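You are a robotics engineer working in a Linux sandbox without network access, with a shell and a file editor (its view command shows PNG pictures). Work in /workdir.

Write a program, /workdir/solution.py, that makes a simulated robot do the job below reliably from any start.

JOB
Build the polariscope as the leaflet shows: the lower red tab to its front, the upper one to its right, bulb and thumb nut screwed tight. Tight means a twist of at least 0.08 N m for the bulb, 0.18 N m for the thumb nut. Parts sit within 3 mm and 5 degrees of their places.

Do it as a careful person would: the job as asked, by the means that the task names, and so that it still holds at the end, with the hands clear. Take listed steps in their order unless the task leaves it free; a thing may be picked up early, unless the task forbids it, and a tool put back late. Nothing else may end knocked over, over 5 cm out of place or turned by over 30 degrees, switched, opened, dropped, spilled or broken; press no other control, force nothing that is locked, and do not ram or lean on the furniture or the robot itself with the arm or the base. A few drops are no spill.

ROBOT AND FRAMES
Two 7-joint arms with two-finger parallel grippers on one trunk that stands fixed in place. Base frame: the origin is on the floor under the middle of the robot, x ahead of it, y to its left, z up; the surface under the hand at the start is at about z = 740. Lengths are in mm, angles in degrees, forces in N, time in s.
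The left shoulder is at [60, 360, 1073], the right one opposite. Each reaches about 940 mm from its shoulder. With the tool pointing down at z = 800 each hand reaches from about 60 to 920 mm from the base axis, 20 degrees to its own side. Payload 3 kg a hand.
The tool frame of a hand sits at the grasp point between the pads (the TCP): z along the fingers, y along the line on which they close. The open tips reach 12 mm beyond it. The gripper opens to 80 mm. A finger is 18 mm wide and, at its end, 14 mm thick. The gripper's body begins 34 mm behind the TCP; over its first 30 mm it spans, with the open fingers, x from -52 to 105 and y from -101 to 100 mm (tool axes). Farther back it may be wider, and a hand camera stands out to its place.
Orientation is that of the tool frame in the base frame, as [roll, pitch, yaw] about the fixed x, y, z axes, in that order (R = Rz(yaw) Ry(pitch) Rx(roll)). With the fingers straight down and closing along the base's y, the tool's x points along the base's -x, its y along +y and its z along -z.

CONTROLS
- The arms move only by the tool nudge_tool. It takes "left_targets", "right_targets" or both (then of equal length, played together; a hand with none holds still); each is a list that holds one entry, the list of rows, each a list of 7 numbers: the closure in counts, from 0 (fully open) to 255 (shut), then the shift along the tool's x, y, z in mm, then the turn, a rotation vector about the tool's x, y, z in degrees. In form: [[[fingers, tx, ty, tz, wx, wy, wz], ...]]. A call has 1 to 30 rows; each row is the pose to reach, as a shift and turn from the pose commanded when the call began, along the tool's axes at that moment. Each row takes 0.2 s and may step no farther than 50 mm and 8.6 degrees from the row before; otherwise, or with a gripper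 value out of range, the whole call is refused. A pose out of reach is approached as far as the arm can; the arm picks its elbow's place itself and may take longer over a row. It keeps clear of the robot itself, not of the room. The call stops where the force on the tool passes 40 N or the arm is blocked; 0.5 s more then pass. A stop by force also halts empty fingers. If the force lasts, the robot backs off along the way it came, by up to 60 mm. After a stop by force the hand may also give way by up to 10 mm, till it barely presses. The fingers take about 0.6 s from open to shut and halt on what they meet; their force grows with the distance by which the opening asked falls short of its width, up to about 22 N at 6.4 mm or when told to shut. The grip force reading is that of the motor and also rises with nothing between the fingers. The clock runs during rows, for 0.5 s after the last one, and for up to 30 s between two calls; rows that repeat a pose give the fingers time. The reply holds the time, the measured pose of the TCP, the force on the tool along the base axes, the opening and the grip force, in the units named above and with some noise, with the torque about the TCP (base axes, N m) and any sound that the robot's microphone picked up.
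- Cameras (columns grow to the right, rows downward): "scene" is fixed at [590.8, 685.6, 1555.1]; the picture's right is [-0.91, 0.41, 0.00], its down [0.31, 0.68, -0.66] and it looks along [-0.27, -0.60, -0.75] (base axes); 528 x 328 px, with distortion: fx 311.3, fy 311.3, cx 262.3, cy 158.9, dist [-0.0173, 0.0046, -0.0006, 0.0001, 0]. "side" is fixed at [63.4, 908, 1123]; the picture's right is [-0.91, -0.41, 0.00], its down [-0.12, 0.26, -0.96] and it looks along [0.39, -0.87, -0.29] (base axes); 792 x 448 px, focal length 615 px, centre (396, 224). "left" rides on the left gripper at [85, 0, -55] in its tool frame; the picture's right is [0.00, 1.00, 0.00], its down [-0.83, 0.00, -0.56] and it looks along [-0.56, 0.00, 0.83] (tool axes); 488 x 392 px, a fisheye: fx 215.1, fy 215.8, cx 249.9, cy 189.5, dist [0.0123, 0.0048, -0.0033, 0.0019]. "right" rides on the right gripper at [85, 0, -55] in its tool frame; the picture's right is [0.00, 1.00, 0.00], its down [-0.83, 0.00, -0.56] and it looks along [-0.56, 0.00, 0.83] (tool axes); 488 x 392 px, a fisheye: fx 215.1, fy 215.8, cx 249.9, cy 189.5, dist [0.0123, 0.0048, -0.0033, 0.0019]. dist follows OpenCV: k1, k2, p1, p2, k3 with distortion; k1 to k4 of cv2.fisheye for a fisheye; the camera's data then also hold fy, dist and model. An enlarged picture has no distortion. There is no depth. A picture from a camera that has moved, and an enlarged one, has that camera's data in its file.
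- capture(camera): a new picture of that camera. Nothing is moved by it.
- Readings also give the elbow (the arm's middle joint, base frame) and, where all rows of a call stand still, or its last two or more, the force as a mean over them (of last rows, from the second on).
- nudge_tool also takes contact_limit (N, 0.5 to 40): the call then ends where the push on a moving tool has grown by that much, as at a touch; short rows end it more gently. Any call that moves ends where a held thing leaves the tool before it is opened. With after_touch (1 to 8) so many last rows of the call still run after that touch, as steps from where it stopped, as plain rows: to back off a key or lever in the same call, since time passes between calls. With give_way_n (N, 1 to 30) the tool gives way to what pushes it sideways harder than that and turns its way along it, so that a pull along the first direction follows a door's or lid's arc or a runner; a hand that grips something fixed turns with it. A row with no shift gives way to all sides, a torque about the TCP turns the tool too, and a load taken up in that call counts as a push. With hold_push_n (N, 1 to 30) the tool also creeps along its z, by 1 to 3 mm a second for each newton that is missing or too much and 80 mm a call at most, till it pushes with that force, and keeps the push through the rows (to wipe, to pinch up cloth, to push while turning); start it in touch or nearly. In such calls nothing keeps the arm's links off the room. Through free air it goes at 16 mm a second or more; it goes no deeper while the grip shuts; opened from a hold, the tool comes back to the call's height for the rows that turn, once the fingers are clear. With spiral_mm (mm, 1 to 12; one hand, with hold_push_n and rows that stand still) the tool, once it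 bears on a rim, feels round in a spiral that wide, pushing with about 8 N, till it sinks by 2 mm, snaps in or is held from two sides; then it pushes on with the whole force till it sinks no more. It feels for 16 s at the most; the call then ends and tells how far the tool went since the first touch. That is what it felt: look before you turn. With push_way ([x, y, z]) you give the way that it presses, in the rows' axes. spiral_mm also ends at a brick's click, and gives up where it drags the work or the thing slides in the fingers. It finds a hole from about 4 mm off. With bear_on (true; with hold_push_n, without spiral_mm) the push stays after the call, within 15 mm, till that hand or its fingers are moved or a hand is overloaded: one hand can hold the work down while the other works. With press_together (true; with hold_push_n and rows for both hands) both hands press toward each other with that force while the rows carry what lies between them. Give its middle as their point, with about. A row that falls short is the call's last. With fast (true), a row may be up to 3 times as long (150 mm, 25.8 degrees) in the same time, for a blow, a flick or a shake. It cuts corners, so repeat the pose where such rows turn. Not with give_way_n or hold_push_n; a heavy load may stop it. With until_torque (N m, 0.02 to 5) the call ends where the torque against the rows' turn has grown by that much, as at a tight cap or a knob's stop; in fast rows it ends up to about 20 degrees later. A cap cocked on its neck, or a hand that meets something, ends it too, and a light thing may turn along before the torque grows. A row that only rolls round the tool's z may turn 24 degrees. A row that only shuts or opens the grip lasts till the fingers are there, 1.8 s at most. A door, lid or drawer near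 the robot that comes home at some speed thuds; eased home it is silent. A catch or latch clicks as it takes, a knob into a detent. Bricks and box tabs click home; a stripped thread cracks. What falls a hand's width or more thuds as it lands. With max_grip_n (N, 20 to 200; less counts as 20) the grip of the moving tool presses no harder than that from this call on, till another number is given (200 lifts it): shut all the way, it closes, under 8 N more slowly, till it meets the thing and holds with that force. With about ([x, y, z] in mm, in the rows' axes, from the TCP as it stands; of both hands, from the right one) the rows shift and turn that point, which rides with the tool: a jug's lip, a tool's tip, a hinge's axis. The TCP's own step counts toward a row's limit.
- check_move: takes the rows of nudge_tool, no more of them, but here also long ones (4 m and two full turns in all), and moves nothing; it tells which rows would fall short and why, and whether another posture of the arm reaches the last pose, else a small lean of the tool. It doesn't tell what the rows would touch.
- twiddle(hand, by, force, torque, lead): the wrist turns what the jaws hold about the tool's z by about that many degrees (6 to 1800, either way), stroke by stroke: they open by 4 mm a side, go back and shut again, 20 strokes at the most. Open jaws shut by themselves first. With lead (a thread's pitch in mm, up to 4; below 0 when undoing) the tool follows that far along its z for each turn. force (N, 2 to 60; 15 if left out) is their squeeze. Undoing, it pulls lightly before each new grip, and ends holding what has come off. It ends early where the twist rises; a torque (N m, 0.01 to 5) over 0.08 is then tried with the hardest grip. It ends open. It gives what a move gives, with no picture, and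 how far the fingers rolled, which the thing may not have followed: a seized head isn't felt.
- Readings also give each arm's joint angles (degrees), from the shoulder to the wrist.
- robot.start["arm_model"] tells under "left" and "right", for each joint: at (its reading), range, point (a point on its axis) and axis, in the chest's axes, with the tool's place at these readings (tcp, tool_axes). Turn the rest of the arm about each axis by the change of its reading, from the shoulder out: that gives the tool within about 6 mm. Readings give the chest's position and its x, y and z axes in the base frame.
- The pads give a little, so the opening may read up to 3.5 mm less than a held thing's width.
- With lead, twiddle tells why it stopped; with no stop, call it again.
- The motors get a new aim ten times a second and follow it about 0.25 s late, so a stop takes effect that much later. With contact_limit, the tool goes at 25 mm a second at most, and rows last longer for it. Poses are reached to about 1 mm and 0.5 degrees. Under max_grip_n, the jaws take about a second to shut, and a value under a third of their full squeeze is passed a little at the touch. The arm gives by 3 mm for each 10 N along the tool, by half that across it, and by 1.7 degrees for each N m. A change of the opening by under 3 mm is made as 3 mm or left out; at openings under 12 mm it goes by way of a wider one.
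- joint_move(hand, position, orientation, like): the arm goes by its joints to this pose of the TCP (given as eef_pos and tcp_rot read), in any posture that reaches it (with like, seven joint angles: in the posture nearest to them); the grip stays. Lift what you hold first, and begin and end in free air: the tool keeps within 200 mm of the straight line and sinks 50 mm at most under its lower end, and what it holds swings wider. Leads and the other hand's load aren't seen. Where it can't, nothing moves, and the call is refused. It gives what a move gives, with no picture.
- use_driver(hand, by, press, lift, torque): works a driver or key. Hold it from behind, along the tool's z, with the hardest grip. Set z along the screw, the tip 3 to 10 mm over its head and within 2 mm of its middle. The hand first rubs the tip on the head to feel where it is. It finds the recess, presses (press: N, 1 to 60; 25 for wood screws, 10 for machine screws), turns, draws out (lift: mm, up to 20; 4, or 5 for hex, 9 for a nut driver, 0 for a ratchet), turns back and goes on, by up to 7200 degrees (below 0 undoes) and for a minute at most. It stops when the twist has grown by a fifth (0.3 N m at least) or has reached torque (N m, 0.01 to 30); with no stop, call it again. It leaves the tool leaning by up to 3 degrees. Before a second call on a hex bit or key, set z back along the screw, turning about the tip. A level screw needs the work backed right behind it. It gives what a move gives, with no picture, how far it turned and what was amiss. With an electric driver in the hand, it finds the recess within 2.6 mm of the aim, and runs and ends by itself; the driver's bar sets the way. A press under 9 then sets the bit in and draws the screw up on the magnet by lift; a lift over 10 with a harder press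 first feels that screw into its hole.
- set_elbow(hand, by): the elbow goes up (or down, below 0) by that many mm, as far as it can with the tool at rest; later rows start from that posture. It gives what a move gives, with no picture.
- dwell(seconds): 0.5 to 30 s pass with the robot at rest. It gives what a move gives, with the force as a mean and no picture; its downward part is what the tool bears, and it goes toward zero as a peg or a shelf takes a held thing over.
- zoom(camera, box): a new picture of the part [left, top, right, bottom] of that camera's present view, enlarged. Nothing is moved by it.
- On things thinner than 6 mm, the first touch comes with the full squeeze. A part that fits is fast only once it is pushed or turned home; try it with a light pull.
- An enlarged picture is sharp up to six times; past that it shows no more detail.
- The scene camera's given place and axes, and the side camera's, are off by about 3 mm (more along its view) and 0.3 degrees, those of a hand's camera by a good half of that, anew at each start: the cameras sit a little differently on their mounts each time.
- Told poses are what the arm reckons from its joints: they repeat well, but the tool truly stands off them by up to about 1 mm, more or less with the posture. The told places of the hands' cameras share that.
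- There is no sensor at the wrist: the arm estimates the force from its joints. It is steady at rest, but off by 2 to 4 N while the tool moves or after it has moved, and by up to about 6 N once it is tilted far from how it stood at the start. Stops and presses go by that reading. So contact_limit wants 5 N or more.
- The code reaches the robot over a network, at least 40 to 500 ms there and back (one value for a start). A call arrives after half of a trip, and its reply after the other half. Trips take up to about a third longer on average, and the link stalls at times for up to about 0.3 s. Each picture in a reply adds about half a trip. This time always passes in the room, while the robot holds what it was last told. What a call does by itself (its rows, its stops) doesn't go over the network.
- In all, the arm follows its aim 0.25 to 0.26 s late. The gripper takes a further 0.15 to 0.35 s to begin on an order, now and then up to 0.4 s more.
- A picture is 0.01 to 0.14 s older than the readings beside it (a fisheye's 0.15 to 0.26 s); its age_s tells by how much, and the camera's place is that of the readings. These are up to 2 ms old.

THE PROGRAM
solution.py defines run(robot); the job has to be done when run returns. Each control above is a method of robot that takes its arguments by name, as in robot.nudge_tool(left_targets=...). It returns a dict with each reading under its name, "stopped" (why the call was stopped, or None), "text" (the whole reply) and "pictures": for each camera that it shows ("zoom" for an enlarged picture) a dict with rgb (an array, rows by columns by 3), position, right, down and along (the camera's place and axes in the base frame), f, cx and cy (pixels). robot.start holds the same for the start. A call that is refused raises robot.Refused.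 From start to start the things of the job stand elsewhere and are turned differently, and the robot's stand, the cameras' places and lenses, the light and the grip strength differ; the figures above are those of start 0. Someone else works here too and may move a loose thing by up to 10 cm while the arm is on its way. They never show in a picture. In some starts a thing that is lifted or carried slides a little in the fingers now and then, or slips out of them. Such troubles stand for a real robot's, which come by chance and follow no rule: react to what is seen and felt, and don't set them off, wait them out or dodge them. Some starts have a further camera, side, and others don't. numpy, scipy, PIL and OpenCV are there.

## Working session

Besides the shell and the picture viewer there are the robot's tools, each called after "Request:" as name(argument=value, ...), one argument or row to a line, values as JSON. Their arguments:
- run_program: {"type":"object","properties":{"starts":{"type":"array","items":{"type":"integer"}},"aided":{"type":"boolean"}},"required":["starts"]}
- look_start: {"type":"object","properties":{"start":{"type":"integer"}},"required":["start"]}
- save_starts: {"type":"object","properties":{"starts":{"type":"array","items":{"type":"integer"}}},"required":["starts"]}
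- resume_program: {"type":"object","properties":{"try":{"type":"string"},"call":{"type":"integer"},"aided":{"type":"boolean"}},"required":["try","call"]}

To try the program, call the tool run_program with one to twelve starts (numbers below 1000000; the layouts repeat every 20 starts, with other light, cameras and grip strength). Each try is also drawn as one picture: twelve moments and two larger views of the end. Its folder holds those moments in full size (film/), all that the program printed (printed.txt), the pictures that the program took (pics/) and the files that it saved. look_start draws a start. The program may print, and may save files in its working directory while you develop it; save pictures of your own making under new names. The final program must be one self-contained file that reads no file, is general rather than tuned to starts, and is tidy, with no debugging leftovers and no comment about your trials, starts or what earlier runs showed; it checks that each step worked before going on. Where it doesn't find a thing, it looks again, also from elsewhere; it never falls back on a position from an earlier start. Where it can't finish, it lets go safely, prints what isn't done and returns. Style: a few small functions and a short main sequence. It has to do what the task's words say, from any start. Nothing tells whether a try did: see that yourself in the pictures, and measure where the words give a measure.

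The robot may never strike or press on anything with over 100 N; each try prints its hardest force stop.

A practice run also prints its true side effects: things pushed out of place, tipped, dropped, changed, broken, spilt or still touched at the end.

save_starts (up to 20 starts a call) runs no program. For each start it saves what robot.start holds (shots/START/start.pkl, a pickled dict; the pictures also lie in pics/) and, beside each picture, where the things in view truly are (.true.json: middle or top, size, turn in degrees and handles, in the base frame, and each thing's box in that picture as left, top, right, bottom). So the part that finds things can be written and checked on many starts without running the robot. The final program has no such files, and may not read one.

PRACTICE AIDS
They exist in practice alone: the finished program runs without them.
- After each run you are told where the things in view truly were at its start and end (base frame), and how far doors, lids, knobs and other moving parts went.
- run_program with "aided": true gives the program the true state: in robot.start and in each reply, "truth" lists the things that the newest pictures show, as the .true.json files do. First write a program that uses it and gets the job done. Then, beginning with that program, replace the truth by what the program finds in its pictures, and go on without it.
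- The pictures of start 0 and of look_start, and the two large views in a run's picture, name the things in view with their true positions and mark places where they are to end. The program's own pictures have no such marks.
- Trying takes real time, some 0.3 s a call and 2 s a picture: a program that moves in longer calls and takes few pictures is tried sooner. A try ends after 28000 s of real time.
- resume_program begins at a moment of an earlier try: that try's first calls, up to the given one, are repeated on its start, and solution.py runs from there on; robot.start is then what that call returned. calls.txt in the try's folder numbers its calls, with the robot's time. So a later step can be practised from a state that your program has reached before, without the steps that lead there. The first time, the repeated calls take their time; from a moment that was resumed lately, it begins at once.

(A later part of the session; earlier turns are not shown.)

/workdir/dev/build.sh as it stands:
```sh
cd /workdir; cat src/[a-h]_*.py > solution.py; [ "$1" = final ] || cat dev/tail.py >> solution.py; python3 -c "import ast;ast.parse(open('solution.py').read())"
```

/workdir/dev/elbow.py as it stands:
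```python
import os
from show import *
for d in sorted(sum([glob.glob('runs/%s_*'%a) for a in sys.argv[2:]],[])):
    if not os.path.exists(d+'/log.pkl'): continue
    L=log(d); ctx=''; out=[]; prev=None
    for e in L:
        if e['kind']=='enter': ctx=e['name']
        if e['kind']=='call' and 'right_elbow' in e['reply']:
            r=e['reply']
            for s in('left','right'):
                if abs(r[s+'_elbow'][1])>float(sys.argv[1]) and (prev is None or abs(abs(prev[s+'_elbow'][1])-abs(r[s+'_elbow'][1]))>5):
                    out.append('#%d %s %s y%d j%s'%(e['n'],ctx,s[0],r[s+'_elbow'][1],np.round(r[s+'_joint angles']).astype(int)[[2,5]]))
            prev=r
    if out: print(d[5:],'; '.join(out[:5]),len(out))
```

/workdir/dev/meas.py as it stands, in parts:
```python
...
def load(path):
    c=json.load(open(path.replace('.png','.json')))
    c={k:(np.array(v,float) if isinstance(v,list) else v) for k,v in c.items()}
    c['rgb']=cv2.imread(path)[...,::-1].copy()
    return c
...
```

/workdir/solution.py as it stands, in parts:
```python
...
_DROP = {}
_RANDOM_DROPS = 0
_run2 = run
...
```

Request:
run_program(
  starts=[145,146,147,149,150,151,152,153,156,157,161],
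)

```text
start 145: the program ran to its end; ended at 966 s after 355 calls; force stops 0; side effects: none; picture: runs/061_start145/film.png
truly, at the start (base frame, mm): lamp housing middle [713.0, 253.0, 771.0], turned 137.0 degrees; diffuser ring middle [485.0, 263.0, 749.0], turned 115.0 degrees; polarising filter middle [540.0, 146.0, 749.0], turned 166.0 degrees; stage ring middle [405.0, 46.0, 746.0], turned -72.0 degrees; conoscope rod middle [615.0, -324.0, 779.0], turned -82.0 degrees; square column middle [597.0, -201.0, 833.0], turned -82.0 degrees; filter arm middle [625.0, 428.0, 753.0], turned 119.0 degrees; polarising filter middle [367.0, -137.0, 749.0], turned -114.0 degrees; magnifier ring middle [425.0, -389.0, 746.0], turned -61.0 degrees; bulb middle [637.0, -126.0, 753.0], turned 25.0 degrees; thumb nut middle [422.0, -294.0, 748.0], turned 14.0 degrees; parts rack middle [606.0, -265.0, 750.0], turned -82.0 degrees; polariscope base middle [570.0, -30.0, 775.0], turned -90.0 degrees; leaflet middle [844.0, -113.0, 873.0], turned -91.0 degrees
truly, at the end (base frame, mm): lamp housing middle [544.0, -31.0, 805.0], turned 107.0 degrees; diffuser ring middle [544.0, -31.0, 839.0], turned 84.0 degrees; polarising filter middle [544.0, -36.0, 936.0], turned 0.0 degrees; stage ring middle [545.0, -30.0, 861.0], turned -72.0 degrees; conoscope rod middle [508.0, -74.0, 807.0], turned 15.0 degrees; square column middle [613.0, -30.0, 861.0], turned -90.0 degrees; filter arm middle [570.0, -30.0, 928.0], turned -90.0 degrees; polarising filter middle [538.0, -31.0, 852.0], turned -90.0 degrees; magnifier ring middle [544.0, -29.0, 945.0], turned -31.0 degrees; bulb middle [544.0, -30.0, 801.0], turned 14.0 degrees; thumb nut middle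 [612.0, -30.0, 950.0], turned -165.0 degrees; parts rack middle [607.0, -264.0, 750.0], turned -82.0 degrees
bulb: the bulb has come down in an unknown way

start 146: the program ran to its end; ended at 657 s after 287 calls; force stops 0; side effects: none; picture: runs/061_start146/film.png
truly, at the start (base frame, mm): lamp housing middle [660.0, 167.0, 771.0], turned -17.0 degrees; diffuser ring middle [669.0, 258.0, 749.0], turned -161.0 degrees; polarising filter middle [508.0, 163.0, 749.0], turned -108.0 degrees; stage ring middle [550.0, 306.0, 746.0], turned -87.0 degrees; conoscope rod middle [601.0, -224.0, 779.0], turned -103.0 degrees; square column middle [629.0, -102.0, 833.0], turned -103.0 degrees; filter arm middle [702.0, 360.0, 753.0], turned 74.0 degrees; polarising filter middle [417.0, -39.0, 749.0], turned -141.0 degrees; magnifier ring middle [734.0, -253.0, 746.0], turned -28.0 degrees; bulb middle [614.0, -166.0, 772.0], turned -103.0 degrees; thumb nut middle [483.0, -360.0, 748.0], turned 137.0 degrees; parts rack middle [614.0, -166.0, 750.0], turned -103.0 degrees; polariscope base middle [620.0, 20.0, 775.0], turned -90.0 degrees; leaflet middle [856.0, 67.0, 873.0], turned -90.0 degrees
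truly, at the end (base frame, mm): lamp housing middle [594.0, 20.0, 805.0], turned -32.0 degrees; diffuser ring middle [593.0, 19.0, 839.0], turned -177.0 degrees; polarising filter middle [593.0, 13.0, 936.0], turned -2.0 degrees; stage ring middle [595.0, 19.0, 860.0], turned -116.0 degrees; conoscope rod middle [557.0, -24.0, 807.0], turned -60.0 degrees; square column middle [663.0, 20.0, 861.0], turned -90.0 degrees; filter arm middle [620.0, 20.0, 928.0], turned -90.0 degrees; polarising filter middle [588.0, 19.0, 851.0], turned -91.0 degrees; magnifier ring middle [593.0, 20.0, 945.0], turned -13.0 degrees; bulb middle [594.0, 20.0, 801.0], turned -54.0 degrees; thumb nut middle [662.0, 20.0, 950.0], turned -26.0 degrees

start 147: the program ran to its end; ended at 646 s after 287 calls; force stops 0; side effects: none; picture: runs/061_start147/film.png
truly, at the start (base frame, mm): lamp housing middle [439.0, -50.0, 771.0], turned -48.0 degrees; diffuser ring middle [679.0, 177.0, 749.0], turned 159.0 degrees; polarising filter middle [447.0, 181.0, 749.0], turned -164.0 degrees; stage ring middle [438.0, 356.0, 746.0], turned -101.0 degrees; conoscope rod middle [698.0, -267.0, 779.0], turned -79.0 degrees; square column middle [675.0, -144.0, 833.0], turned -79.0 degrees; filter arm middle [659.0, 454.0, 753.0], turned 58.0 degrees; polarising filter middle [516.0, -191.0, 749.0], turned 142.0 degrees; magnifier ring middle [675.0, -401.0, 746.0], turned 43.0 degrees; bulb middle [687.0, -208.0, 772.0], turned -79.0 degrees; thumb nut middle [512.0, -354.0, 748.0], turned 1.0 degrees; parts rack middle [687.0, -208.0, 750.0], turned -79.0 degrees; polariscope base middle [620.0, 20.0, 775.0], turned -90.0 degrees; leaflet middle [879.0, 6.0,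 873.0], turned -84.0 degrees
truly, at the end (base frame, mm): lamp housing middle [595.0, 21.0, 805.0], turned -63.0 degrees; diffuser ring middle [595.0, 20.0, 839.0], turned 143.0 degrees; polarising filter middle [588.0, 20.0, 851.0], turned -90.0 degrees; stage ring middle [595.0, 21.0, 860.0], turned -131.0 degrees; conoscope rod middle [558.0, -23.0, 807.0], turned 14.0 degrees; square column middle [664.0, 20.0, 861.0], turned -90.0 degrees; filter arm middle [621.0, 20.0, 928.0], turned -90.0 degrees; polarising filter middle [594.0, 14.0, 936.0], turned 0.0 degrees; magnifier ring middle [594.0, 21.0, 945.0], turned 72.0 degrees; bulb middle [595.0, 20.0, 801.0], turned -177.0 degrees; thumb nut middle [663.0, 20.0, 950.0], turned -162.0 degrees

start 149: the program ran to its end; ended at 734 s after 285 calls; force stops 0; side effects: none; picture: runs/061_start149/film.png
truly, at the start (base frame, mm): lamp housing middle [648.0, 297.0, 771.0], turned 130.0 degrees; diffuser ring middle [385.0, 283.0, 749.0], turned 68.0 degrees; polarising filter middle [379.0, 42.0, 749.0], turned -59.0 degrees; stage ring middle [506.0, 100.0, 746.0], turned 32.0 degrees; conoscope rod middle [530.0, -271.0, 779.0], turned -66.0 degrees; square column middle [479.0, -157.0, 833.0], turned -66.0 degrees; filter arm middle [527.0, 308.0, 753.0], turned 164.0 degrees; polarising filter middle [346.0, -59.0, 749.0], turned 175.0 degrees; magnifier ring middle [630.0, -318.0, 746.0], turned -39.0 degrees; bulb middle [505.0, -216.0, 772.0], turned -66.0 degrees; thumb nut middle [434.0, -440.0, 748.0], turned 176.0 degrees; parts rack middle [505.0, -216.0, 750.0], turned -66.0 degrees; leaflet middle [748.0, -28.0, 873.0], turned -88.0 degrees; polariscope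 base middle [520.0, -30.0, 775.0], turned -90.0 degrees; sample bag middle [842.0, 365.0, 750.0], turned -96.0 degrees
truly, at the end (base frame, mm): lamp housing middle [494.0, -29.0, 805.0], turned 84.0 degrees; diffuser ring middle [495.0, -29.0, 839.0], turned 38.0 degrees; polarising filter middle [488.0, -29.0, 851.0], turned -90.0 degrees; stage ring middle [494.0, -30.0, 861.0], turned 49.0 degrees; conoscope rod middle [457.0, -73.0, 807.0], turned 14.0 degrees; square column middle [564.0, -30.0, 861.0], turned -90.0 degrees; filter arm middle [521.0, -31.0, 928.0], turned -90.0 degrees; polarising filter middle [494.0, -37.0, 936.0], turned -2.0 degrees; magnifier ring middle [494.0, -30.0, 945.0], turned -24.0 degrees; bulb middle [495.0, -30.0, 801.0], turned -10.0 degrees; thumb nut middle [563.0, -30.0, 950.0], turned 31.0 degrees; parts rack middle [505.0, -216.0, 750.0], turned -66.0 degrees

start 150: the program ran to its end; ended at 947 s after 389 calls; force stops 0; side effects: none; picture: runs/061_start150/film.png
truly, at the start (base frame, mm): lamp housing middle [549.0, 49.0, 771.0], turned 33.0 degrees; diffuser ring middle [477.0, 195.0, 749.0], turned -11.0 degrees; polarising filter middle [350.0, -26.0, 749.0], turned 43.0 degrees; stage ring middle [313.0, 197.0, 746.0], turned 91.0 degrees; conoscope rod middle [549.0, -372.0, 779.0], turned -91.0 degrees; square column middle [552.0, -247.0, 833.0], turned -91.0 degrees; filter arm middle [540.0, 309.0, 753.0], turned 83.0 degrees; polarising filter middle [416.0, -201.0, 749.0], turned 161.0 degrees; magnifier ring middle [353.0, -383.0, 746.0], turned 12.0 degrees; bulb middle [543.0, -191.0, 753.0], turned -94.0 degrees; thumb nut middle [439.0, -398.0, 748.0],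 turned -34.0 degrees; polariscope base middle [520.0, -80.0, 775.0], turned -90.0 degrees; parts rack middle [550.0, -312.0, 750.0], turned -91.0 degrees; leaflet middle [798.0, -103.0, 873.0], turned -86.0 degrees; sample bag middle [842.0, 315.0, 750.0], turned -96.0 degrees
truly, at the end (base frame, mm): lamp housing middle [494.0, -80.0, 805.0], turned 18.0 degrees; diffuser ring middle [494.0, -81.0, 839.0], turned -46.0 degrees; polarising filter middle [493.0, -86.0, 936.0], turned 0.0 degrees; stage ring middle [495.0, -81.0, 860.0], turned 64.0 degrees; conoscope rod middle [457.0, -124.0, 807.0], turned 16.0 degrees; square column middle [564.0, -81.0, 861.0], turned -90.0 degrees; filter arm middle [521.0, -81.0, 928.0], turned -90.0 degrees; polarising filter middle [488.0, -81.0, 851.0], turned -90.0 degrees; magnifier ring middle [493.0, -80.0, 945.0], turned -96.0 degrees; bulb middle [495.0, -81.0, 801.0], turned 81.0 degrees; thumb nut middle [563.0, -81.0, 950.0], turned 166.0 degrees; parts rack middle [551.0, -311.0, 750.0], turned -91.0 degrees
stage: it slipped out of the fingers
magnifier: it slipped out of the fingers

start 151: the program ran to its end; ended at 823 s after 350 calls; force stops 0; side effects: none; picture: runs/061_start151/film.png
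truly, at the start (base frame, mm): lamp housing middle [507.0, 212.0, 771.0], turned -116.0 degrees; diffuser ring middle [592.0, 95.0, 749.0], turned 68.0 degrees; polarising filter middle [340.0, 94.0, 749.0], turned 8.0 degrees; stage ring middle [398.0, 225.0, 746.0], turned 48.0 degrees; conoscope rod middle [613.0, -346.0, 779.0], turned -84.0 degrees; square column middle [600.0, -222.0, 833.0], turned -84.0 degrees; filter arm middle [646.0, 216.0, 753.0], turned 94.0 degrees; polarising filter middle [503.0, -366.0, 749.0], turned 81.0 degrees; magnifier ring middle [321.0, -205.0, 746.0], turned 135.0 degrees; bulb middle [537.0, -150.0, 753.0], turned -93.0 degrees; thumb nut middle [438.0, -217.0, 748.0], turned 109.0 degrees; parts rack middle [607.0, -286.0, 750.0], turned -84.0 degrees; sample bag middle [842.0, 365.0, 750.0], turned -96.0 degrees; polariscope base middle [520.0, -30.0, 775.0], turned -90.0 degrees; leaflet middle [788.0, -147.0, 873.0], turned -83.0 degrees; sample bag middle [850.0, 490.0, 750.0], turned -83.0 degrees
truly, at the end (base frame, mm): lamp housing middle [495.0, -30.0, 805.0], turned -147.0 degrees; diffuser ring middle [495.0, -30.0, 839.0], turned 98.0 degrees; polarising filter middle [489.0, -30.0, 851.0], turned -92.0 degrees; stage ring middle [495.0, -29.0, 861.0], turned 18.0 degrees; conoscope rod middle [457.0, -73.0, 807.0], turned 14.0 degrees; square column middle [564.0, -30.0, 861.0], turned -90.0 degrees; filter arm middle [521.0, -30.0, 928.0], turned -90.0 degrees; polarising filter middle [494.0, -36.0, 936.0], turned 0.0 degrees; magnifier ring middle [494.0, -30.0, 945.0], turned 134.0 degrees; bulb middle [495.0, -30.0, 801.0], turned -51.0 degrees; thumb nut middle [563.0, -30.0, 950.0], turned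 -72.0 degrees; parts rack middle [607.0, -286.0, 750.0], turned -84.0 degrees
upper filter: it slipped out of the fingers
magnifier: it slipped out of the fingers

start 152: the program ran to its end; ended at 779 s after 356 calls; force stops 0; side effects: none; picture: runs/061_start152/film.png
truly, at the start (base frame, mm): lamp housing middle [639.0, 162.0, 771.0], turned -110.0 degrees; diffuser ring middle [665.0, 273.0, 749.0], turned -95.0 degrees; polarising filter middle [530.0, 158.0, 749.0], turned -133.0 degrees; stage ring middle [390.0, 215.0, 746.0], turned 171.0 degrees; conoscope rod middle [579.0, -214.0, 779.0], turned -94.0 degrees; square column middle [588.0, -90.0, 833.0], turned -94.0 degrees; filter arm middle [536.0, 322.0, 753.0], turned 135.0 degrees; polarising filter middle [757.0, -196.0, 749.0], turned 169.0 degrees; magnifier ring middle [489.0, -387.0, 746.0], turned -180.0 degrees; bulb middle [583.0, -154.0, 772.0], turned -94.0 degrees; thumb nut middle [520.0, -291.0, 748.0], turned 112.0 degrees; parts rack middle [583.0, -154.0, 750.0], turned -94.0 degrees; polariscope base middle [570.0, 20.0, 775.0], turned -90.0 degrees; leaflet middle [849.0, 85.0, 873.0], turned -84.0 degrees; wipe box middle [910.0, -500.0, 770.0], turned -94.0 degrees
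truly, at the end (base frame, mm): lamp housing middle [544.0, 20.0, 805.0], turned -126.0 degrees; diffuser ring middle [544.0, 20.0, 839.0], turned -111.0 degrees; polarising filter middle [538.0, 20.0, 851.0], turned -92.0 degrees; stage ring middle [545.0, 20.0, 860.0], turned 156.0 degrees; conoscope rod middle [507.0, -22.0, 807.0], turned 150.0 degrees; square column middle [614.0, 20.0, 861.0], turned -90.0 degrees; filter arm middle [571.0, 20.0, 928.0], turned -90.0 degrees; polarising filter middle [543.0, 14.0, 936.0], turned 0.0 degrees; magnifier ring middle [544.0, 21.0, 945.0], turned -135.0 degrees; bulb middle [545.0, 20.0, 801.0], turned 20.0 degrees; thumb nut middle [613.0, 20.0, 950.0], turned -67.0 degrees

start 153: the program ran to its end; ended at 735 s after 315 calls; force stops 0; side effects: none; picture: runs/061_start153/film.png
truly, at the start (base frame, mm): lamp housing middle [466.0, 97.0, 771.0], turned -32.0 degrees; diffuser ring middle [375.0, 206.0, 749.0], turned -10.0 degrees; polarising filter middle [425.0, -59.0, 749.0], turned -88.0 degrees; stage ring middle [590.0, 100.0, 746.0], turned -125.0 degrees; conoscope rod middle [653.0, -295.0, 779.0], turned -80.0 degrees; square column middle [631.0, -172.0, 833.0], turned -80.0 degrees; filter arm middle [628.0, 274.0, 753.0], turned 127.0 degrees; polarising filter middle [381.0, -399.0, 749.0], turned 154.0 degrees; magnifier ring middle [492.0, -256.0, 746.0], turned -128.0 degrees; bulb middle [642.0, -236.0, 772.0], turned -80.0 degrees; thumb nut middle [628.0, -421.0, 748.0], turned -38.0 degrees; polariscope base middle [570.0, -30.0, 775.0], turned -90.0 degrees; parts rack middle [642.0, -236.0, 750.0], turned -80.0 degrees; leaflet middle [843.0, -93.0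, 873.0], turned -94.0 degrees
truly, at the end (base frame, mm): lamp housing middle [544.0, -30.0, 805.0], turned -2.0 degrees; diffuser ring middle [545.0, -30.0, 839.0], turned -25.0 degrees; polarising filter middle [539.0, -30.0, 851.0], turned -90.0 degrees; stage ring middle [545.0, -30.0, 860.0], turned -95.0 degrees; conoscope rod middle [507.0, -73.0, 807.0], turned -165.0 degrees; square column middle [614.0, -30.0, 861.0], turned -90.0 degrees; filter arm middle [571.0, -30.0, 928.0], turned -90.0 degrees; polarising filter middle [543.0, -35.0, 936.0], turned 0.0 degrees; magnifier ring middle [543.0, -29.0, 945.0], turned -113.0 degrees; bulb middle [545.0, -30.0, 801.0], turned -38.0 degrees; thumb nut middle [613.0, -30.0, 950.0], turned 161.0 degrees; parts rack middle [642.0, -236.0, 750.0], turned -80.0 degrees

start 156: the program ran to its end; ended at 763 s after 307 calls; force stops 0; side effects: none; picture: runs/061_start156/film.png
truly, at the start (base frame, mm): lamp housing middle [570.0, 351.0, 771.0], turned -31.0 degrees; diffuser ring middle [656.0, 206.0, 749.0], turned -36.0 degrees; polarising filter middle [375.0, 69.0, 749.0], turned -88.0 degrees; stage ring middle [462.0, 143.0, 746.0], turned -84.0 degrees; conoscope rod middle [534.0, -319.0, 779.0], turned -71.0 degrees; square column middle [493.0, -201.0, 833.0], turned -71.0 degrees; filter arm middle [408.0, 328.0, 753.0], turned 70.0 degrees; polarising filter middle [347.0, -177.0, 749.0], turned 23.0 degrees; magnifier ring middle [385.0, -74.0, 746.0], turned 162.0 degrees; bulb middle [553.0, -377.0, 753.0], turned -24.0 degrees; thumb nut middle [405.0, -354.0, 748.0], turned -132.0 degrees; leaflet middle [775.0, -135.0, 873.0], turned -79.0 degrees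; parts rack middle [514.0, -263.0, 750.0], turned -71.0 degrees; polariscope base middle [520.0, -30.0, 775.0], turned -90.0 degrees
truly, at the end (base frame, mm): lamp housing middle [494.0, -31.0, 805.0], turned -77.0 degrees; diffuser ring middle [494.0, -31.0, 839.0], turned -66.0 degrees; polarising filter middle [494.0, -36.0, 936.0], turned 0.0 degrees; stage ring middle [494.0, -30.0, 860.0], turned -100.0 degrees; conoscope rod middle [457.0, -73.0, 807.0], turned 15.0 degrees; square column middle [563.0, -30.0, 861.0], turned -90.0 degrees; filter arm middle [520.0, -30.0, 928.0], turned -90.0 degrees; polarising filter middle [488.0, -31.0, 851.0], turned -90.0 degrees; magnifier ring middle [494.0, -30.0, 945.0], turned 147.0 degrees; bulb middle [494.0, -30.0, 801.0], turned -31.0 degrees; thumb nut middle [562.0, -30.0, 950.0], turned 68.0 degrees; parts rack middle [514.0, -263.0, 750.0], turned -71.0 degrees

start 157: the program ran to its end; ended at 767 s after 306 calls; force stops 0; side effects: none; picture: runs/061_start157/film.png
truly, at the start (base frame, mm): lamp housing middle [601.0, 116.0, 771.0], turned -150.0 degrees; diffuser ring middle [471.0, 131.0, 749.0], turned 154.0 degrees; polarising filter middle [365.0, 186.0, 749.0], turned -174.0 degrees; stage ring middle [630.0, 237.0, 746.0], turned -88.0 degrees; conoscope rod middle [559.0, -300.0, 779.0], turned -82.0 degrees; square column middle [541.0, -176.0, 833.0], turned -82.0 degrees; filter arm middle [491.0, 273.0, 753.0], turned 122.0 degrees; polarising filter middle [379.0, -189.0, 749.0], turned 17.0 degrees; magnifier ring middle [374.0, -444.0, 746.0], turned -5.0 degrees; bulb middle [550.0, -241.0, 772.0], turned -82.0 degrees; thumb nut middle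 [470.0, -412.0, 748.0], turned -37.0 degrees; parts rack middle [550.0, -241.0, 750.0], turned -82.0 degrees; leaflet middle [812.0, -4.0, 873.0], turned -95.0 degrees; polariscope base middle [520.0, -30.0, 775.0], turned -90.0 degrees; sample bag middle [842.0, 365.0, 750.0], turned -96.0 degrees
truly, at the end (base frame, mm): lamp housing middle [496.0, -30.0, 805.0], turned -166.0 degrees; diffuser ring middle [495.0, -29.0, 839.0], turned 139.0 degrees; polarising filter middle [489.0, -29.0, 851.0], turned -89.0 degrees; stage ring middle [495.0, -30.0, 860.0], turned -116.0 degrees; conoscope rod middle [458.0, -73.0, 807.0], turned -75.0 degrees; square column middle [564.0, -30.0, 861.0], turned -90.0 degrees; filter arm middle [521.0, -30.0, 928.0], turned -90.0 degrees; polarising filter middle [494.0, -36.0, 936.0], turned 0.0 degrees; magnifier ring middle [494.0, -29.0, 945.0], turned 54.0 degrees; bulb middle [495.0, -30.0, 801.0], turned -9.0 degrees; thumb nut middle [563.0, -30.0, 950.0], turned 168.0 degrees; parts rack middle [550.0, -241.0, 750.0], turned -82.0 degrees
stage: it slipped out of the fingers

start 161: the program ran to its end; ended at 881 s after 353 calls; force stops 0; side effects: none; picture: runs/061_start161/film.png
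truly, at the start (base frame, mm): lamp housing middle [507.0, 83.0, 771.0], turned -178.0 degrees; diffuser ring middle [633.0, 203.0, 749.0], turned 134.0 degrees; polarising filter middle [391.0, 125.0, 749.0], turned -14.0 degrees; stage ring middle [288.0, 95.0, 746.0], turned -125.0 degrees; conoscope rod middle [524.0, -345.0, 779.0], turned -98.0 degrees; square column middle [541.0, -221.0, 833.0], turned -98.0 degrees; filter arm middle [408.0, 295.0, 753.0], turned -109.0 degrees; polarising filter middle [326.0, -212.0, 749.0], turned -4.0 degrees; magnifier ring middle [293.0, -23.0, 746.0], turned -103.0 degrees; bulb middle [440.0, -168.0, 753.0], turned 116.0 degrees; thumb nut middle [414.0, -250.0, 748.0], turned -125.0 degrees; parts rack middle [532.0, -285.0, 750.0], turned -98.0 degrees; leaflet middle [710.0, -149.0, 873.0], turned -94.0 degrees; polariscope base middle [470.0, -30.0, 775.0], turned -90.0 degrees; sample bag middle [792.0, 365.0, 750.0], turned -96.0 degrees
truly, at the end (base frame, mm): lamp housing middle [444.0, -30.0, 805.0], turned -148.0 degrees; diffuser ring middle [444.0, -30.0, 839.0], turned 104.0 degrees; polarising filter middle [444.0, -36.0, 936.0], turned -1.0 degrees; stage ring middle [445.0, -31.0, 860.0], turned -141.0 degrees; conoscope rod middle [407.0, -73.0, 807.0], turned -75.0 degrees; square column middle [514.0, -30.0, 861.0], turned -90.0 degrees; filter arm middle [470.0, -30.0, 928.0], turned -90.0 degrees; polarising filter middle [438.0, -30.0, 851.0], turned -90.0 degrees; magnifier ring middle [444.0, -29.0, 945.0], turned -103.0 degrees; bulb middle [444.0, -30.0, 801.0], turned -30.0 degrees; thumb nut middle [512.0, -30.0, 950.0], turned 62.0 degrees; parts rack middle [532.0, -285.0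, 750.0], turned -98.0 degrees
lower filter: it slipped out of the fingers
stage: it slipped out of the fingers
```

```bash
cd /workdir; cat dev/resume.py; sed -n '38,52p' runs/057_start145/calls.txt | cut -c1-120; python3 dev/show.py t 061_start145 | sed -n 1,30p
```

```text
"""appends a harness to solution.py that takes up a logged try at a call: resume.py <try> <call> <steps to run> [code]"""
from show import *
import subprocess
d=last(sys.argv[1]); n=int(sys.argv[2]); L=[e for e in log(d) if e['n']<=n]
poses={k:None if p is None else p.tolist() for k,p in [e for e in L if e['kind']=='survey'][-1]['poses'].items()}
poses['base']=[e for e in L if e['kind']=='fit' and e['shape']=='BASE'][-1]['after'].tolist()
mounts=[between(c['after'],c['camera']).tolist() for c in L if c['kind']=='fit' and c['shape']=='pads'][-2:]
cur=[e for e in L if e['kind']=='enter' and e['name']=='install'][-1]['what'][0]
subprocess.run(['sh','dev/build.sh'])
open('solution.py','a').write(f'''
def _run(robot):
    robot.start = dict(robot.start, pictures={{s: robot.capture(camera=s)['pictures'][s] for s in ('left', 'right')}})
    bench = Bench(robot); parts = leaflet_steps(bench.base); bench.things += parts
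    for t in bench.things: t.pose = np.array({poses!r}[t.name]) if {poses!r}[t.name] else None
    for h, m in zip(bench.hands, {mounts!r}): h.mount = np.array(m); h.gap = h.reading('opening')
    bench.leaflet.fixed = True; bench.base.level(); left, right = bench.hands
    bench.top = Delaunay(np.array([(250, -650), (900, -650), (900, 650), (250, 650.)]))
    k = [p.name for p in parts].index({cur!r}); part = parts[k]
    for p in parts[:k]: p.pose = raised(p.place(bench.base), -p.thread[0] if p.thread else 0); p.fixed = p.parent.fixed = True
    try: {sys.argv[4] if len(sys.argv)>4 else 'pass'}
    except Trouble as e: print('first:', e)
    for p in parts[k:k + {sys.argv[3]}]: print(p.name, persist(bench, install, p))
    persist(bench, finish)
''')
38 143.5 s zoom
39 147.2 s nudge_tool
40 150.8 s nudge_tool
41 153.7 s nudge_tool
42 154.0 s zoom
43 157.9 s nudge_tool
44 158.3 s zoom
45 192.2 s nudge_tool
46 195.7 s nudge_tool
47 196.1 s zoom
48 198.6 s nudge_tool
49 202.1 s nudge_tool
50 204.3 s nudge_tool
51 206.4 s nudge_tool
52 208.2 s nudge_tool
runs/061_start145
  f0 #3 pads s0.96 d[-0.4 -1.5  3.1] r[-0.  0.  0.] 
  f1 #6 pads s0.98 d[0.1 2.  2.3] r[ 0. -0. -0.] 
  f2 #19 BASE s0.85 d[-1.2  1.6 -0.2] r[ 0.   0.  -0.3] 
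#19 t61 install bulb
  f3 #23 RACK s0.80 d[ 1.2  0.2 -0.5] r[-0.1 -0.  -0.2] 
#28 t112 set_aside bulb
  f4 #32 BULB s0.93 d[1.4 2.2 0.2] r[-2.8 -0.   0. ] 
  TROUBLE the bulb has come down in an unknown way
#56 t181 install bulb
  f8 #60 BULB s0.83 d[ 0. -0. -0.] r[-0. -0.  0.] 
#64 t225 pass_over left
  f14 #71 BULB s0.91 d[-0.5  0.6  0.7] r[ 0.2 -0.5 -0.1] 
  f15 #84 BASE s0.88 d[-0.5  1.9 -0.3] r[ 0.   0.1 -0.2] 
  f21 #85 BULB s0.88 d[ 0.2  0.1 11.4] r[-0.  -0.1 -0. ] 
#90 t289 screw bulb
   #103 r 24 {'until_torque': 0.17} [544.4, -29.9, 814.4] F [-0.2, 3.8, 0.7] Tz -0.04 o 25.7 stopped in row 15 (right hand): the torque grew by the amount asked; t
   #107 r 24 {'until_torque': 0.17} [544.8, -29.9, 815.4] F [-1.1, -2.9, 0.1] Tz -0.03 o 25.0 stopped in row 2 (right hand): the torque grew by the amount asked; th
   #111 r 24 {'until_torque': 0.17} [544.9, -30.2, 814.5] F [-2.0, -0.2, 2.8] Tz 0.01 o 26.0 stopped in row 2 (right hand): the torque grew by the amount asked; th
  f23 #114 BULB s0.94 d[-0.4  0.2  0.7] r[-0.3 -0.2  0. ] 
  f24 #118 RACK s0.80 d[ 1.4  0.8 -0.5] r[-0.1 -0.   0.1] 
#124 t380 install lamp housing
  f25 #130 HOUSING s0.81 d[ 0.2  1.2 -0.9] r[-0.1 -0.1  0. ] 
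  f26 #138 BASE s0.76 d[-0.1 -1.6 -0.9] r[-0.1  0.  -0.1] 
  f28 #139 HOUSING s0.81 d[-0.2 -0.1  0.1] r[-0.3 -0.1  0. ] 
  f34 #147 HOUSING s0.84 d[ 0.4  1.  -0.5] r[-0.4 -0.4  0. ] 
#147 t432 install diffuser
  f35 #150 DIFFUSER s0.74 d[ 1.3 -0.7 -0.6] r[-0. -0.  0.] 
  f36 #157 HOUSING s0.80 d[-0.3  0.5 -0.8] r[-0.  0.  0.] 
  f39 #158 DIFFUSER s0.73 d[-0.4  0.4 -0.3] r[-0.1  0.   0. ] 
```

```bash
cd /workdir; python3 dev/resume.py 057_start145 44 2 "bench.drawn = np.array([-14.7, -14.7, 0]); bench.rack.fixed = False"; tail -n 5 solution.py | cut -c1-160
```

```text
    for p in parts[:k]: p.pose = raised(p.place(bench.base), -p.thread[0] if p.thread else 0); p.fixed = p.parent.fixed = True
    try: bench.drawn = np.array([-14.7, -14.7, 0]); bench.rack.fixed = False
    except Trouble as e: print('first:', e)
    for p in parts[k:k + 2]: print(p.name, persist(bench, install, p))
    persist(bench, finish)
```

Request:
resume_program(
  try="057_start145",
  call=44,
)

```text
start 145: the program ran to its end; ended at 521 s after 131 calls; force stops 0; side effects: none; picture: runs/062_start145/film.png
truly, at the start (base frame, mm): lamp housing middle [713.0, 253.0, 771.0], turned 137.0 degrees; diffuser ring middle [485.0, 263.0, 749.0], turned 115.0 degrees; polarising filter middle [540.0, 146.0, 749.0], turned 166.0 degrees; stage ring middle [405.0, 46.0, 746.0], turned -72.0 degrees; conoscope rod middle [615.0, -324.0, 779.0], turned -82.0 degrees; square column middle [597.0, -201.0, 833.0], turned -82.0 degrees; filter arm middle [625.0, 428.0, 753.0], turned 119.0 degrees; polarising filter middle [367.0, -137.0, 749.0], turned -114.0 degrees; magnifier ring middle [425.0, -389.0, 746.0], turned -61.0 degrees; bulb middle [637.0, -126.0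, 753.0], turned 25.0 degrees; thumb nut middle [422.0, -294.0, 748.0], turned 14.0 degrees; parts rack middle [606.0, -265.0, 750.0], turned -82.0 degrees; polariscope base middle [570.0, -30.0, 775.0], turned -90.0 degrees; leaflet middle [844.0, -113.0, 873.0], turned -91.0 degrees
truly, at the end (base frame, mm): lamp housing middle [544.0, -31.0, 805.0], turned 106.0 degrees; diffuser ring middle [485.0, 263.0, 749.0], turned 115.0 degrees; polarising filter middle [540.0, 146.0, 749.0], turned 166.0 degrees; stage ring middle [405.0, 46.0, 746.0], turned -72.0 degrees; conoscope rod middle [615.0, -324.0, 779.0], turned -82.0 degrees; square column middle [597.0, -201.0, 833.0], turned -82.0 degrees; filter arm middle [625.0, 428.0, 753.0], turned 119.0 degrees; polarising filter middle [367.0, -137.0, 749.0], turned -114.0 degrees; magnifier ring middle [425.0, -389.0, 746.0], turned -61.0 degrees; bulb middle [545.0, -30.0, 801.0], turned -121.0 degrees; thumb nut middle [422.0, -294.0, 748.0], turned 14.0 degrees; parts rack middle [607.0, -265.0, 750.0], turned -82.0 degrees
bulb: no hand had room to take it
bulb True
lamp housing True
```

```bash
cd /workdir; python3 dev/elbow.py 470 057 061 | tail -25; grep -l blocked runs/057*/calls.txt runs/061*/calls.txt; python3 - <<'EOF'
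import glob, pickle
for f in sorted(glob.glob('runs/057*/log.pkl')+glob.glob('runs/061*/log.pkl')):
    L=[e for e in pickle.load(open(f,'rb')) if e['kind']=='call']
    b=[(e['n'], e['reply']['stopped'][:70]) for e in L if e['reply'].get('stopped') and not any(k in e['reply']['stopped'] for k in ('as much as was asked','torque grew','left the tool'))]
    print(f[5:17], 'joint_moves', sum(e['name']=='joint_move' for e in L), 'elbow', sum(e['name']=='set_elbow' for e in L), b)
EOF
sh dev/build.sh; sed -i 's/^_RANDOM_DROPS = 0/_RANDOM_DROPS = 4/' solution.py
```

```text
061_start153 #202 take l y472 j[-46  82] 1
061_start157 #221 take l y482 j[-49  83] 1
057_start142 joint_moves 0 elbow 5 []
057_start143 joint_moves 0 elbow 2 []
057_start144 joint_moves 0 elbow 0 []
057_start145 joint_moves 0 elbow 0 []
057_start148 joint_moves 0 elbow 5 []
057_start154 joint_moves 0 elbow 8 []
057_start155 joint_moves 0 elbow 4 []
057_start158 joint_moves 0 elbow 3 []
057_start159 joint_moves 0 elbow 6 []
057_start160 joint_moves 0 elbow 9 []
061_start145 joint_moves 0 elbow 8 []
061_start146 joint_moves 0 elbow 1 []
061_start147 joint_moves 0 elbow 4 []
061_start149 joint_moves 0 elbow 1 []
061_start150 joint_moves 0 elbow 6 []
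061_start151 joint_moves 0 elbow 6 []
061_start152 joint_moves 0 elbow 3 []
061_start153 joint_moves 0 elbow 6 []
061_start156 joint_moves 0 elbow 4 []
061_start157 joint_moves 0 elbow 2 []
061_start161 joint_moves 0 elbow 7 []
```

Request:
run_program(
  starts=[142,147,150,155,158,161],
)

```text
start 142: the program ran to its end; ended at 985 s after 378 calls; force stops 0; side effects: none; picture: runs/063_start142/film.png
truly, at the start (base frame, mm): lamp housing middle [653.0, 8.0, 771.0], turned -174.0 degrees; diffuser ring middle [435.0, 276.0, 749.0], turned 65.0 degrees; polarising filter middle [594.0, 299.0, 749.0], turned 65.0 degrees; stage ring middle [613.0, 126.0, 746.0], turned 96.0 degrees; conoscope rod middle [624.0, -289.0, 779.0], turned -87.0 degrees; square column middle [617.0, -164.0, 833.0], turned -87.0 degrees; filter arm middle [620.0, 403.0, 753.0], turned -78.0 degrees; polarising filter middle [363.0, 109.0, 749.0], turned -82.0 degrees; magnifier ring middle [352.0, -27.0, 746.0], turned 84.0 degrees; bulb middle [452.0, -143.0, 753.0], turned -101.0 degrees; thumb nut middle [549.0, -268.0, 748.0], turned -155.0 degrees; polariscope base middle [520.0, -30.0, 775.0], turned -90.0 degrees; parts rack middle [620.0, -229.0, 750.0], turned -87.0 degrees; leaflet middle [811.0, -63.0, 873.0], turned -93.0 degrees
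truly, at the end (base frame, mm): lamp housing middle [495.0, -30.0, 805.0], turned -174.0 degrees; diffuser ring middle [494.0, -30.0, 839.0], turned 35.0 degrees; polarising filter middle [494.0, -36.0, 936.0], turned -1.0 degrees; stage ring middle [494.0, -31.0, 861.0], turned 81.0 degrees; conoscope rod middle [457.0, -73.0, 807.0], turned -75.0 degrees; square column middle [564.0, -30.0, 861.0], turned -90.0 degrees; filter arm middle [521.0, -30.0, 928.0], turned -90.0 degrees; polarising filter middle [488.0, -31.0, 852.0], turned -90.0 degrees; magnifier ring middle [495.0, -30.0, 945.0], turned 69.0 degrees; bulb middle [495.0, -30.0, 801.0], turned -55.0 degrees; thumb nut middle [563.0, -30.0, 950.0], turned 28.0 degrees; parts rack middle [620.0, -229.0, 750.0], turned -87.0 degrees
{'filter arm': 0.7, 'bulb': 0.75, 'upper filter': 0.71, 'magnifier': 0.45}
bulb: DROPPED
filter arm: DROPPED
upper filter: DROPPED
magnifier: DROPPED

start 147: the program ran to its end; ended at 673 s after 264 calls; force stops 0; side effects: none; picture: runs/063_start147/film.png
truly, at the start (base frame, mm): lamp housing middle [439.0, -50.0, 771.0], turned -48.0 degrees; diffuser ring middle [679.0, 177.0, 749.0], turned 159.0 degrees; polarising filter middle [447.0, 181.0, 749.0], turned -164.0 degrees; stage ring middle [438.0, 356.0, 746.0], turned -101.0 degrees; conoscope rod middle [698.0, -267.0, 779.0], turned -79.0 degrees; square column middle [675.0, -144.0, 833.0], turned -79.0 degrees; filter arm middle [659.0, 454.0, 753.0], turned 58.0 degrees; polarising filter middle [516.0, -191.0, 749.0], turned 142.0 degrees; magnifier ring middle [675.0, -401.0, 746.0], turned 43.0 degrees; bulb middle [687.0, -208.0, 772.0], turned -79.0 degrees; thumb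 nut middle [512.0, -354.0, 748.0], turned 1.0 degrees; parts rack middle [687.0, -208.0, 750.0], turned -79.0 degrees; polariscope base middle [620.0, 20.0, 775.0], turned -90.0 degrees; leaflet middle [879.0, 6.0, 873.0], turned -84.0 degrees
truly, at the end (base frame, mm): lamp housing middle [595.0, 21.0, 805.0], turned -63.0 degrees; diffuser ring middle [595.0, 21.0, 839.0], turned 144.0 degrees; polarising filter middle [588.0, 21.0, 852.0], turned -91.0 degrees; stage ring middle [595.0, 20.0, 861.0], turned -131.0 degrees; conoscope rod middle [693.0, -293.0, 767.0], turned -10.0 degrees; square column middle [675.0, -145.0, 833.0], turned -80.0 degrees; filter arm middle [659.0, 454.0, 753.0], turned 58.0 degrees; polarising filter middle [516.0, -191.0, 749.0], turned 142.0 degrees; magnifier ring middle [675.0, -401.0, 746.0], turned 43.0 degrees; bulb middle [595.0, 20.0, 801.0], turned -11.0 degrees; thumb nut middle [512.0, -354.0, 748.0], turned 1.0 degrees
{'column': 0.21, 'filter arm': 0.69, 'upper filter': 0.68, 'rod': 0.35}
rod: DROPPED
rod: the rod is not where it was
rod: no hand had room to take it
rod: no hand had room to take it
rod: no hand had room to take it
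rod: the rod is not where it was
rod: no hand had room to take it
rod: no hand had room to take it
rod: no hand had room to take it
Not done: rod, column, filter arm, thumb nut, upper filter, magnifier

start 150: the program ran to its end; ended at 1133 s after 451 calls; force stops 0; side effects: none; picture: runs/063_start150/film.png
truly, at the start (base frame, mm): lamp housing middle [549.0, 49.0, 771.0], turned 33.0 degrees; diffuser ring middle [477.0, 195.0, 749.0], turned -11.0 degrees; polarising filter middle [350.0, -26.0, 749.0], turned 43.0 degrees; stage ring middle [313.0, 197.0, 746.0], turned 91.0 degrees; conoscope rod middle [549.0, -372.0, 779.0], turned -91.0 degrees; square column middle [552.0, -247.0, 833.0], turned -91.0 degrees; filter arm middle [540.0, 309.0, 753.0], turned 83.0 degrees; polarising filter middle [416.0, -201.0, 749.0], turned 161.0 degrees; magnifier ring middle [353.0, -383.0, 746.0], turned 12.0 degrees; bulb middle [543.0, -191.0, 753.0], turned -94.0 degrees; thumb nut middle [439.0, -398.0, 748.0], turned -34.0 degrees; polariscope base middle [520.0, -80.0, 775.0], turned -90.0 degrees; parts rack middle [550.0, -312.0, 750.0], turned -91.0 degrees; leaflet middle [798.0, -103.0, 873.0], turned -86.0 degrees; sample bag middle [842.0, 315.0, 750.0], turned -96.0 degrees
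truly, at the end (base frame, mm): lamp housing middle [494.0, -81.0, 805.0], turned -149.0 degrees; diffuser ring middle [494.0, -81.0, 839.0], turned -38.0 degrees; polarising filter middle [494.0, -86.0, 936.0], turned -1.0 degrees; stage ring middle [495.0, -80.0, 860.0], turned 62.0 degrees; conoscope rod middle [457.0, -124.0, 807.0], turned 15.0 degrees; square column middle [564.0, -80.0, 861.0], turned -90.0 degrees; filter arm middle [521.0, -80.0, 928.0], turned -90.0 degrees; polarising filter middle [488.0, -81.0, 851.0], turned -90.0 degrees; magnifier ring middle [494.0, -80.0, 945.0], turned 36.0 degrees; bulb middle [495.0, -80.0, 801.0], turned 79.0 degrees; thumb nut middle [563.0, -80.0, 950.0], turned 170.0 degrees; parts rack middle [551.0, -312.0, 750.0], turned -91.0 degrees
{'lamp housing': 0.49, 'lower filter': 0.43, 'upper filter': 0.17, 'magnifier': 0.71}
lamp housing: DROPPED
lamp housing: it lies the other way round
lower filter: DROPPED
upper filter: DROPPED
magnifier: DROPPED

start 155: the program ran to its end; ended at 872 s after 320 calls; force stops 0; side effects: none; picture: runs/063_start155/film.png
truly, at the start (base frame, mm): lamp housing middle [516.0, 166.0, 771.0], turned -20.0 degrees; diffuser ring middle [525.0, 273.0, 749.0], turned 29.0 degrees; polarising filter middle [322.0, 75.0, 749.0], turned -24.0 degrees; stage ring middle [326.0, 234.0, 746.0], turned 162.0 degrees; conoscope rod middle [514.0, -271.0, 779.0], turned -95.0 degrees; square column middle [525.0, -147.0, 833.0], turned -95.0 degrees; filter arm middle [400.0, 395.0, 753.0], turned -173.0 degrees; polarising filter middle [300.0, -319.0, 749.0], turned 179.0 degrees; magnifier ring middle [546.0, -409.0, 746.0], turned 127.0 degrees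; bulb middle [451.0, -88.0, 753.0], turned 105.0 degrees; thumb nut middle [295.0, -93.0, 748.0], turned -136.0 degrees; parts rack middle [520.0, -211.0, 750.0], turned -95.0 degrees; leaflet middle [721.0, 68.0, 873.0], turned -86.0 degrees; polariscope base middle [470.0, 20.0, 775.0], turned -90.0 degrees; sample bag middle [792.0, 415.0, 750.0], turned -96.0 degrees; wipe box middle [810.0, -500.0, 770.0], turned -94.0 degrees
truly, at the end (base frame, mm): lamp housing middle [444.0, 20.0, 805.0], turned -34.0 degrees; diffuser ring middle [444.0, 20.0, 839.0], turned -3.0 degrees; polarising filter middle [322.0, 75.0, 749.0], turned -24.0 degrees; stage ring middle [446.0, 20.0, 860.0], turned 147.0 degrees; conoscope rod middle [407.0, -23.0, 807.0], turned -75.0 degrees; square column middle [624.0, -37.0, 797.0], turned -98.0 degrees; filter arm middle [400.0, 395.0, 753.0], turned -173.0 degrees; polarising filter middle [438.0, 20.0, 851.0], turned -90.0 degrees; magnifier ring middle [546.0, -409.0, 746.0], turned 127.0 degrees; bulb middle [445.0, 20.0, 801.0], turned -81.0 degrees; thumb nut middle [295.0, -93.0, 748.0], turned -136.0 degrees; parts rack middle [520.0, -212.0, 750.0], turned -95.0 degrees
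{'column': 0.79, 'upper filter': 0.36, 'diffuser': 0.43, 'filter arm': 0.57}
diffuser: DROPPED
column: DROPPED
column: it is not in sight
column: the column is not where it was
column: the column is not where it was
column: the column is not where it was
column: the column is not where it was
column: no hand had room to take it
column: no hand had room to take it
column: no hand had room to take it
Not done: column, filter arm, thumb nut, upper filter, magnifier

start 158: the program ran to its end; ended at 1121 s after 474 calls; force stops 0; side effects: none; picture: runs/063_start158/film.png
truly, at the start (base frame, mm): lamp housing middle [558.0, 142.0, 771.0], turned -166.0 degrees; diffuser ring middle [359.0, -52.0, 749.0], turned 68.0 degrees; polarising filter middle [367.0, 103.0, 749.0], turned -92.0 degrees; stage ring middle [458.0, 285.0, 746.0], turned 150.0 degrees; conoscope rod middle [550.0, -260.0, 779.0], turned -90.0 degrees; square column middle [550.0, -135.0, 833.0], turned -90.0 degrees; filter arm middle [435.0, 427.0, 753.0], turned -7.0 degrees; polarising filter middle [673.0, -334.0, 749.0], turned -77.0 degrees; magnifier ring middle [442.0, -135.0, 746.0], turned -89.0 degrees; bulb middle [651.0, 1.0, 753.0], turned -96.0 degrees; thumb nut middle [381.0, -173.0, 748.0], turned -83.0 degrees; parts rack middle [550.0, -200.0, 750.0], turned -90.0 degrees; polariscope base middle [520.0, 20.0, 775.0], turned -90.0 degrees; leaflet middle [804.0, 2.0, 873.0], turned -94.0 degrees; sample bag middle [842.0, 415.0, 750.0], turned -96.0 degrees; sample bag middle [850.0, 540.0, 750.0], turned -83.0 degrees
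truly, at the end (base frame, mm): lamp housing middle [494.0, 20.0, 805.0], turned -150.0 degrees; diffuser ring middle [494.0, 19.0, 839.0], turned 68.0 degrees; polarising filter middle [488.0, 19.0, 851.0], turned -90.0 degrees; stage ring middle [494.0, 19.0, 861.0], turned 113.0 degrees; conoscope rod middle [458.0, -23.0, 807.0], turned -37.0 degrees; square column middle [564.0, 20.0, 861.0], turned -90.0 degrees; filter arm middle [521.0, 20.0, 928.0], turned -90.0 degrees; polarising filter middle [494.0, 13.0, 936.0], turned -1.0 degrees; magnifier ring middle [494.0, 20.0, 945.0], turned -73.0 degrees; bulb middle [495.0, 19.0, 801.0], turned 59.0 degrees; thumb nut middle [563.0, 20.0, 950.0], turned 84.0 degrees; parts rack middle [550.0, -200.0, 750.0], turned -90.0 degrees
{'rod': 0.63, 'stage': 0.58, 'thumb nut': 0.71, 'filter arm': 0.73}
stage: DROPPED
rod: DROPPED
filter arm: DROPPED
thumb nut: DROPPED
thumb nut: it stood on its edge
thumb nut: no hand had room to take it
thumb nut: it stood on its edge
thumb nut: no hand had room to take it

start 161: the program ran to its end; ended at 931 s after 339 calls; force stops 0; side effects: ps conoscope on the floor; picture: runs/063_start161/film.png
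truly, at the start (base frame, mm): lamp housing middle [507.0, 83.0, 771.0], turned -178.0 degrees; diffuser ring middle [633.0, 203.0, 749.0], turned 134.0 degrees; polarising filter middle [391.0, 125.0, 749.0], turned -14.0 degrees; stage ring middle [288.0, 95.0, 746.0], turned -125.0 degrees; conoscope rod middle [524.0, -345.0, 779.0], turned -98.0 degrees; square column middle [541.0, -221.0, 833.0], turned -98.0 degrees; filter arm middle [408.0, 295.0, 753.0], turned -109.0 degrees; polarising filter middle [326.0, -212.0, 749.0], turned -4.0 degrees; magnifier ring middle [293.0, -23.0, 746.0], turned -103.0 degrees; bulb middle [440.0, -168.0, 753.0], turned 116.0 degrees; thumb nut middle [414.0, -250.0, 748.0], turned -125.0 degrees; parts rack middle [532.0, -285.0, 750.0], turned -98.0 degrees; leaflet middle [710.0, -149.0, 873.0], turned -94.0 degrees; polariscope base middle [470.0, -30.0, 775.0], turned -90.0 degrees; sample bag middle [792.0, 365.0, 750.0], turned -96.0 degrees
truly, at the end (base frame, mm): lamp housing middle [445.0, -30.0, 805.0], turned -148.0 degrees; diffuser ring middle [444.0, -31.0, 839.0], turned 99.0 degrees; polarising filter middle [391.0, 125.0, 749.0], turned -14.0 degrees; stage ring middle [445.0, -30.0, 860.0], turned -142.0 degrees; conoscope rod middle [107.0, -397.0, 7.0], turned 169.0 degrees; square column middle [541.0, -221.0, 833.0], turned -98.0 degrees; filter arm middle [408.0, 295.0, 753.0], turned -109.0 degrees; polarising filter middle [438.0, -30.0, 851.0], turned -90.0 degrees; magnifier ring middle [499.0, 119.0, 746.0], turned -58.0 degrees; bulb middle [444.0, -30.0, 801.0], turned -32.0 degrees; thumb nut middle [414.0, -250.0, 748.0], turned -125.0 degrees; parts rack middle [532.0, -285.0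, 750.0], turned -98.0 degrees
{'stage': 0.36, 'upper filter': 0.19, 'rod': 0.84, 'diffuser': 0.64}
diffuser: DROPPED
stage: DROPPED
rod: DROPPED
rod: it is not in sight
rod: the rod is not where it was
rod: no hand had room to take it
rod: no hand had room to take it
rod: no hand had room to take it
rod: no hand had room to take it
rod: the rod is not where it was
rod: no hand had room to take it
Not done: rod, column, filter arm, thumb nut, upper filter, magnifier
```

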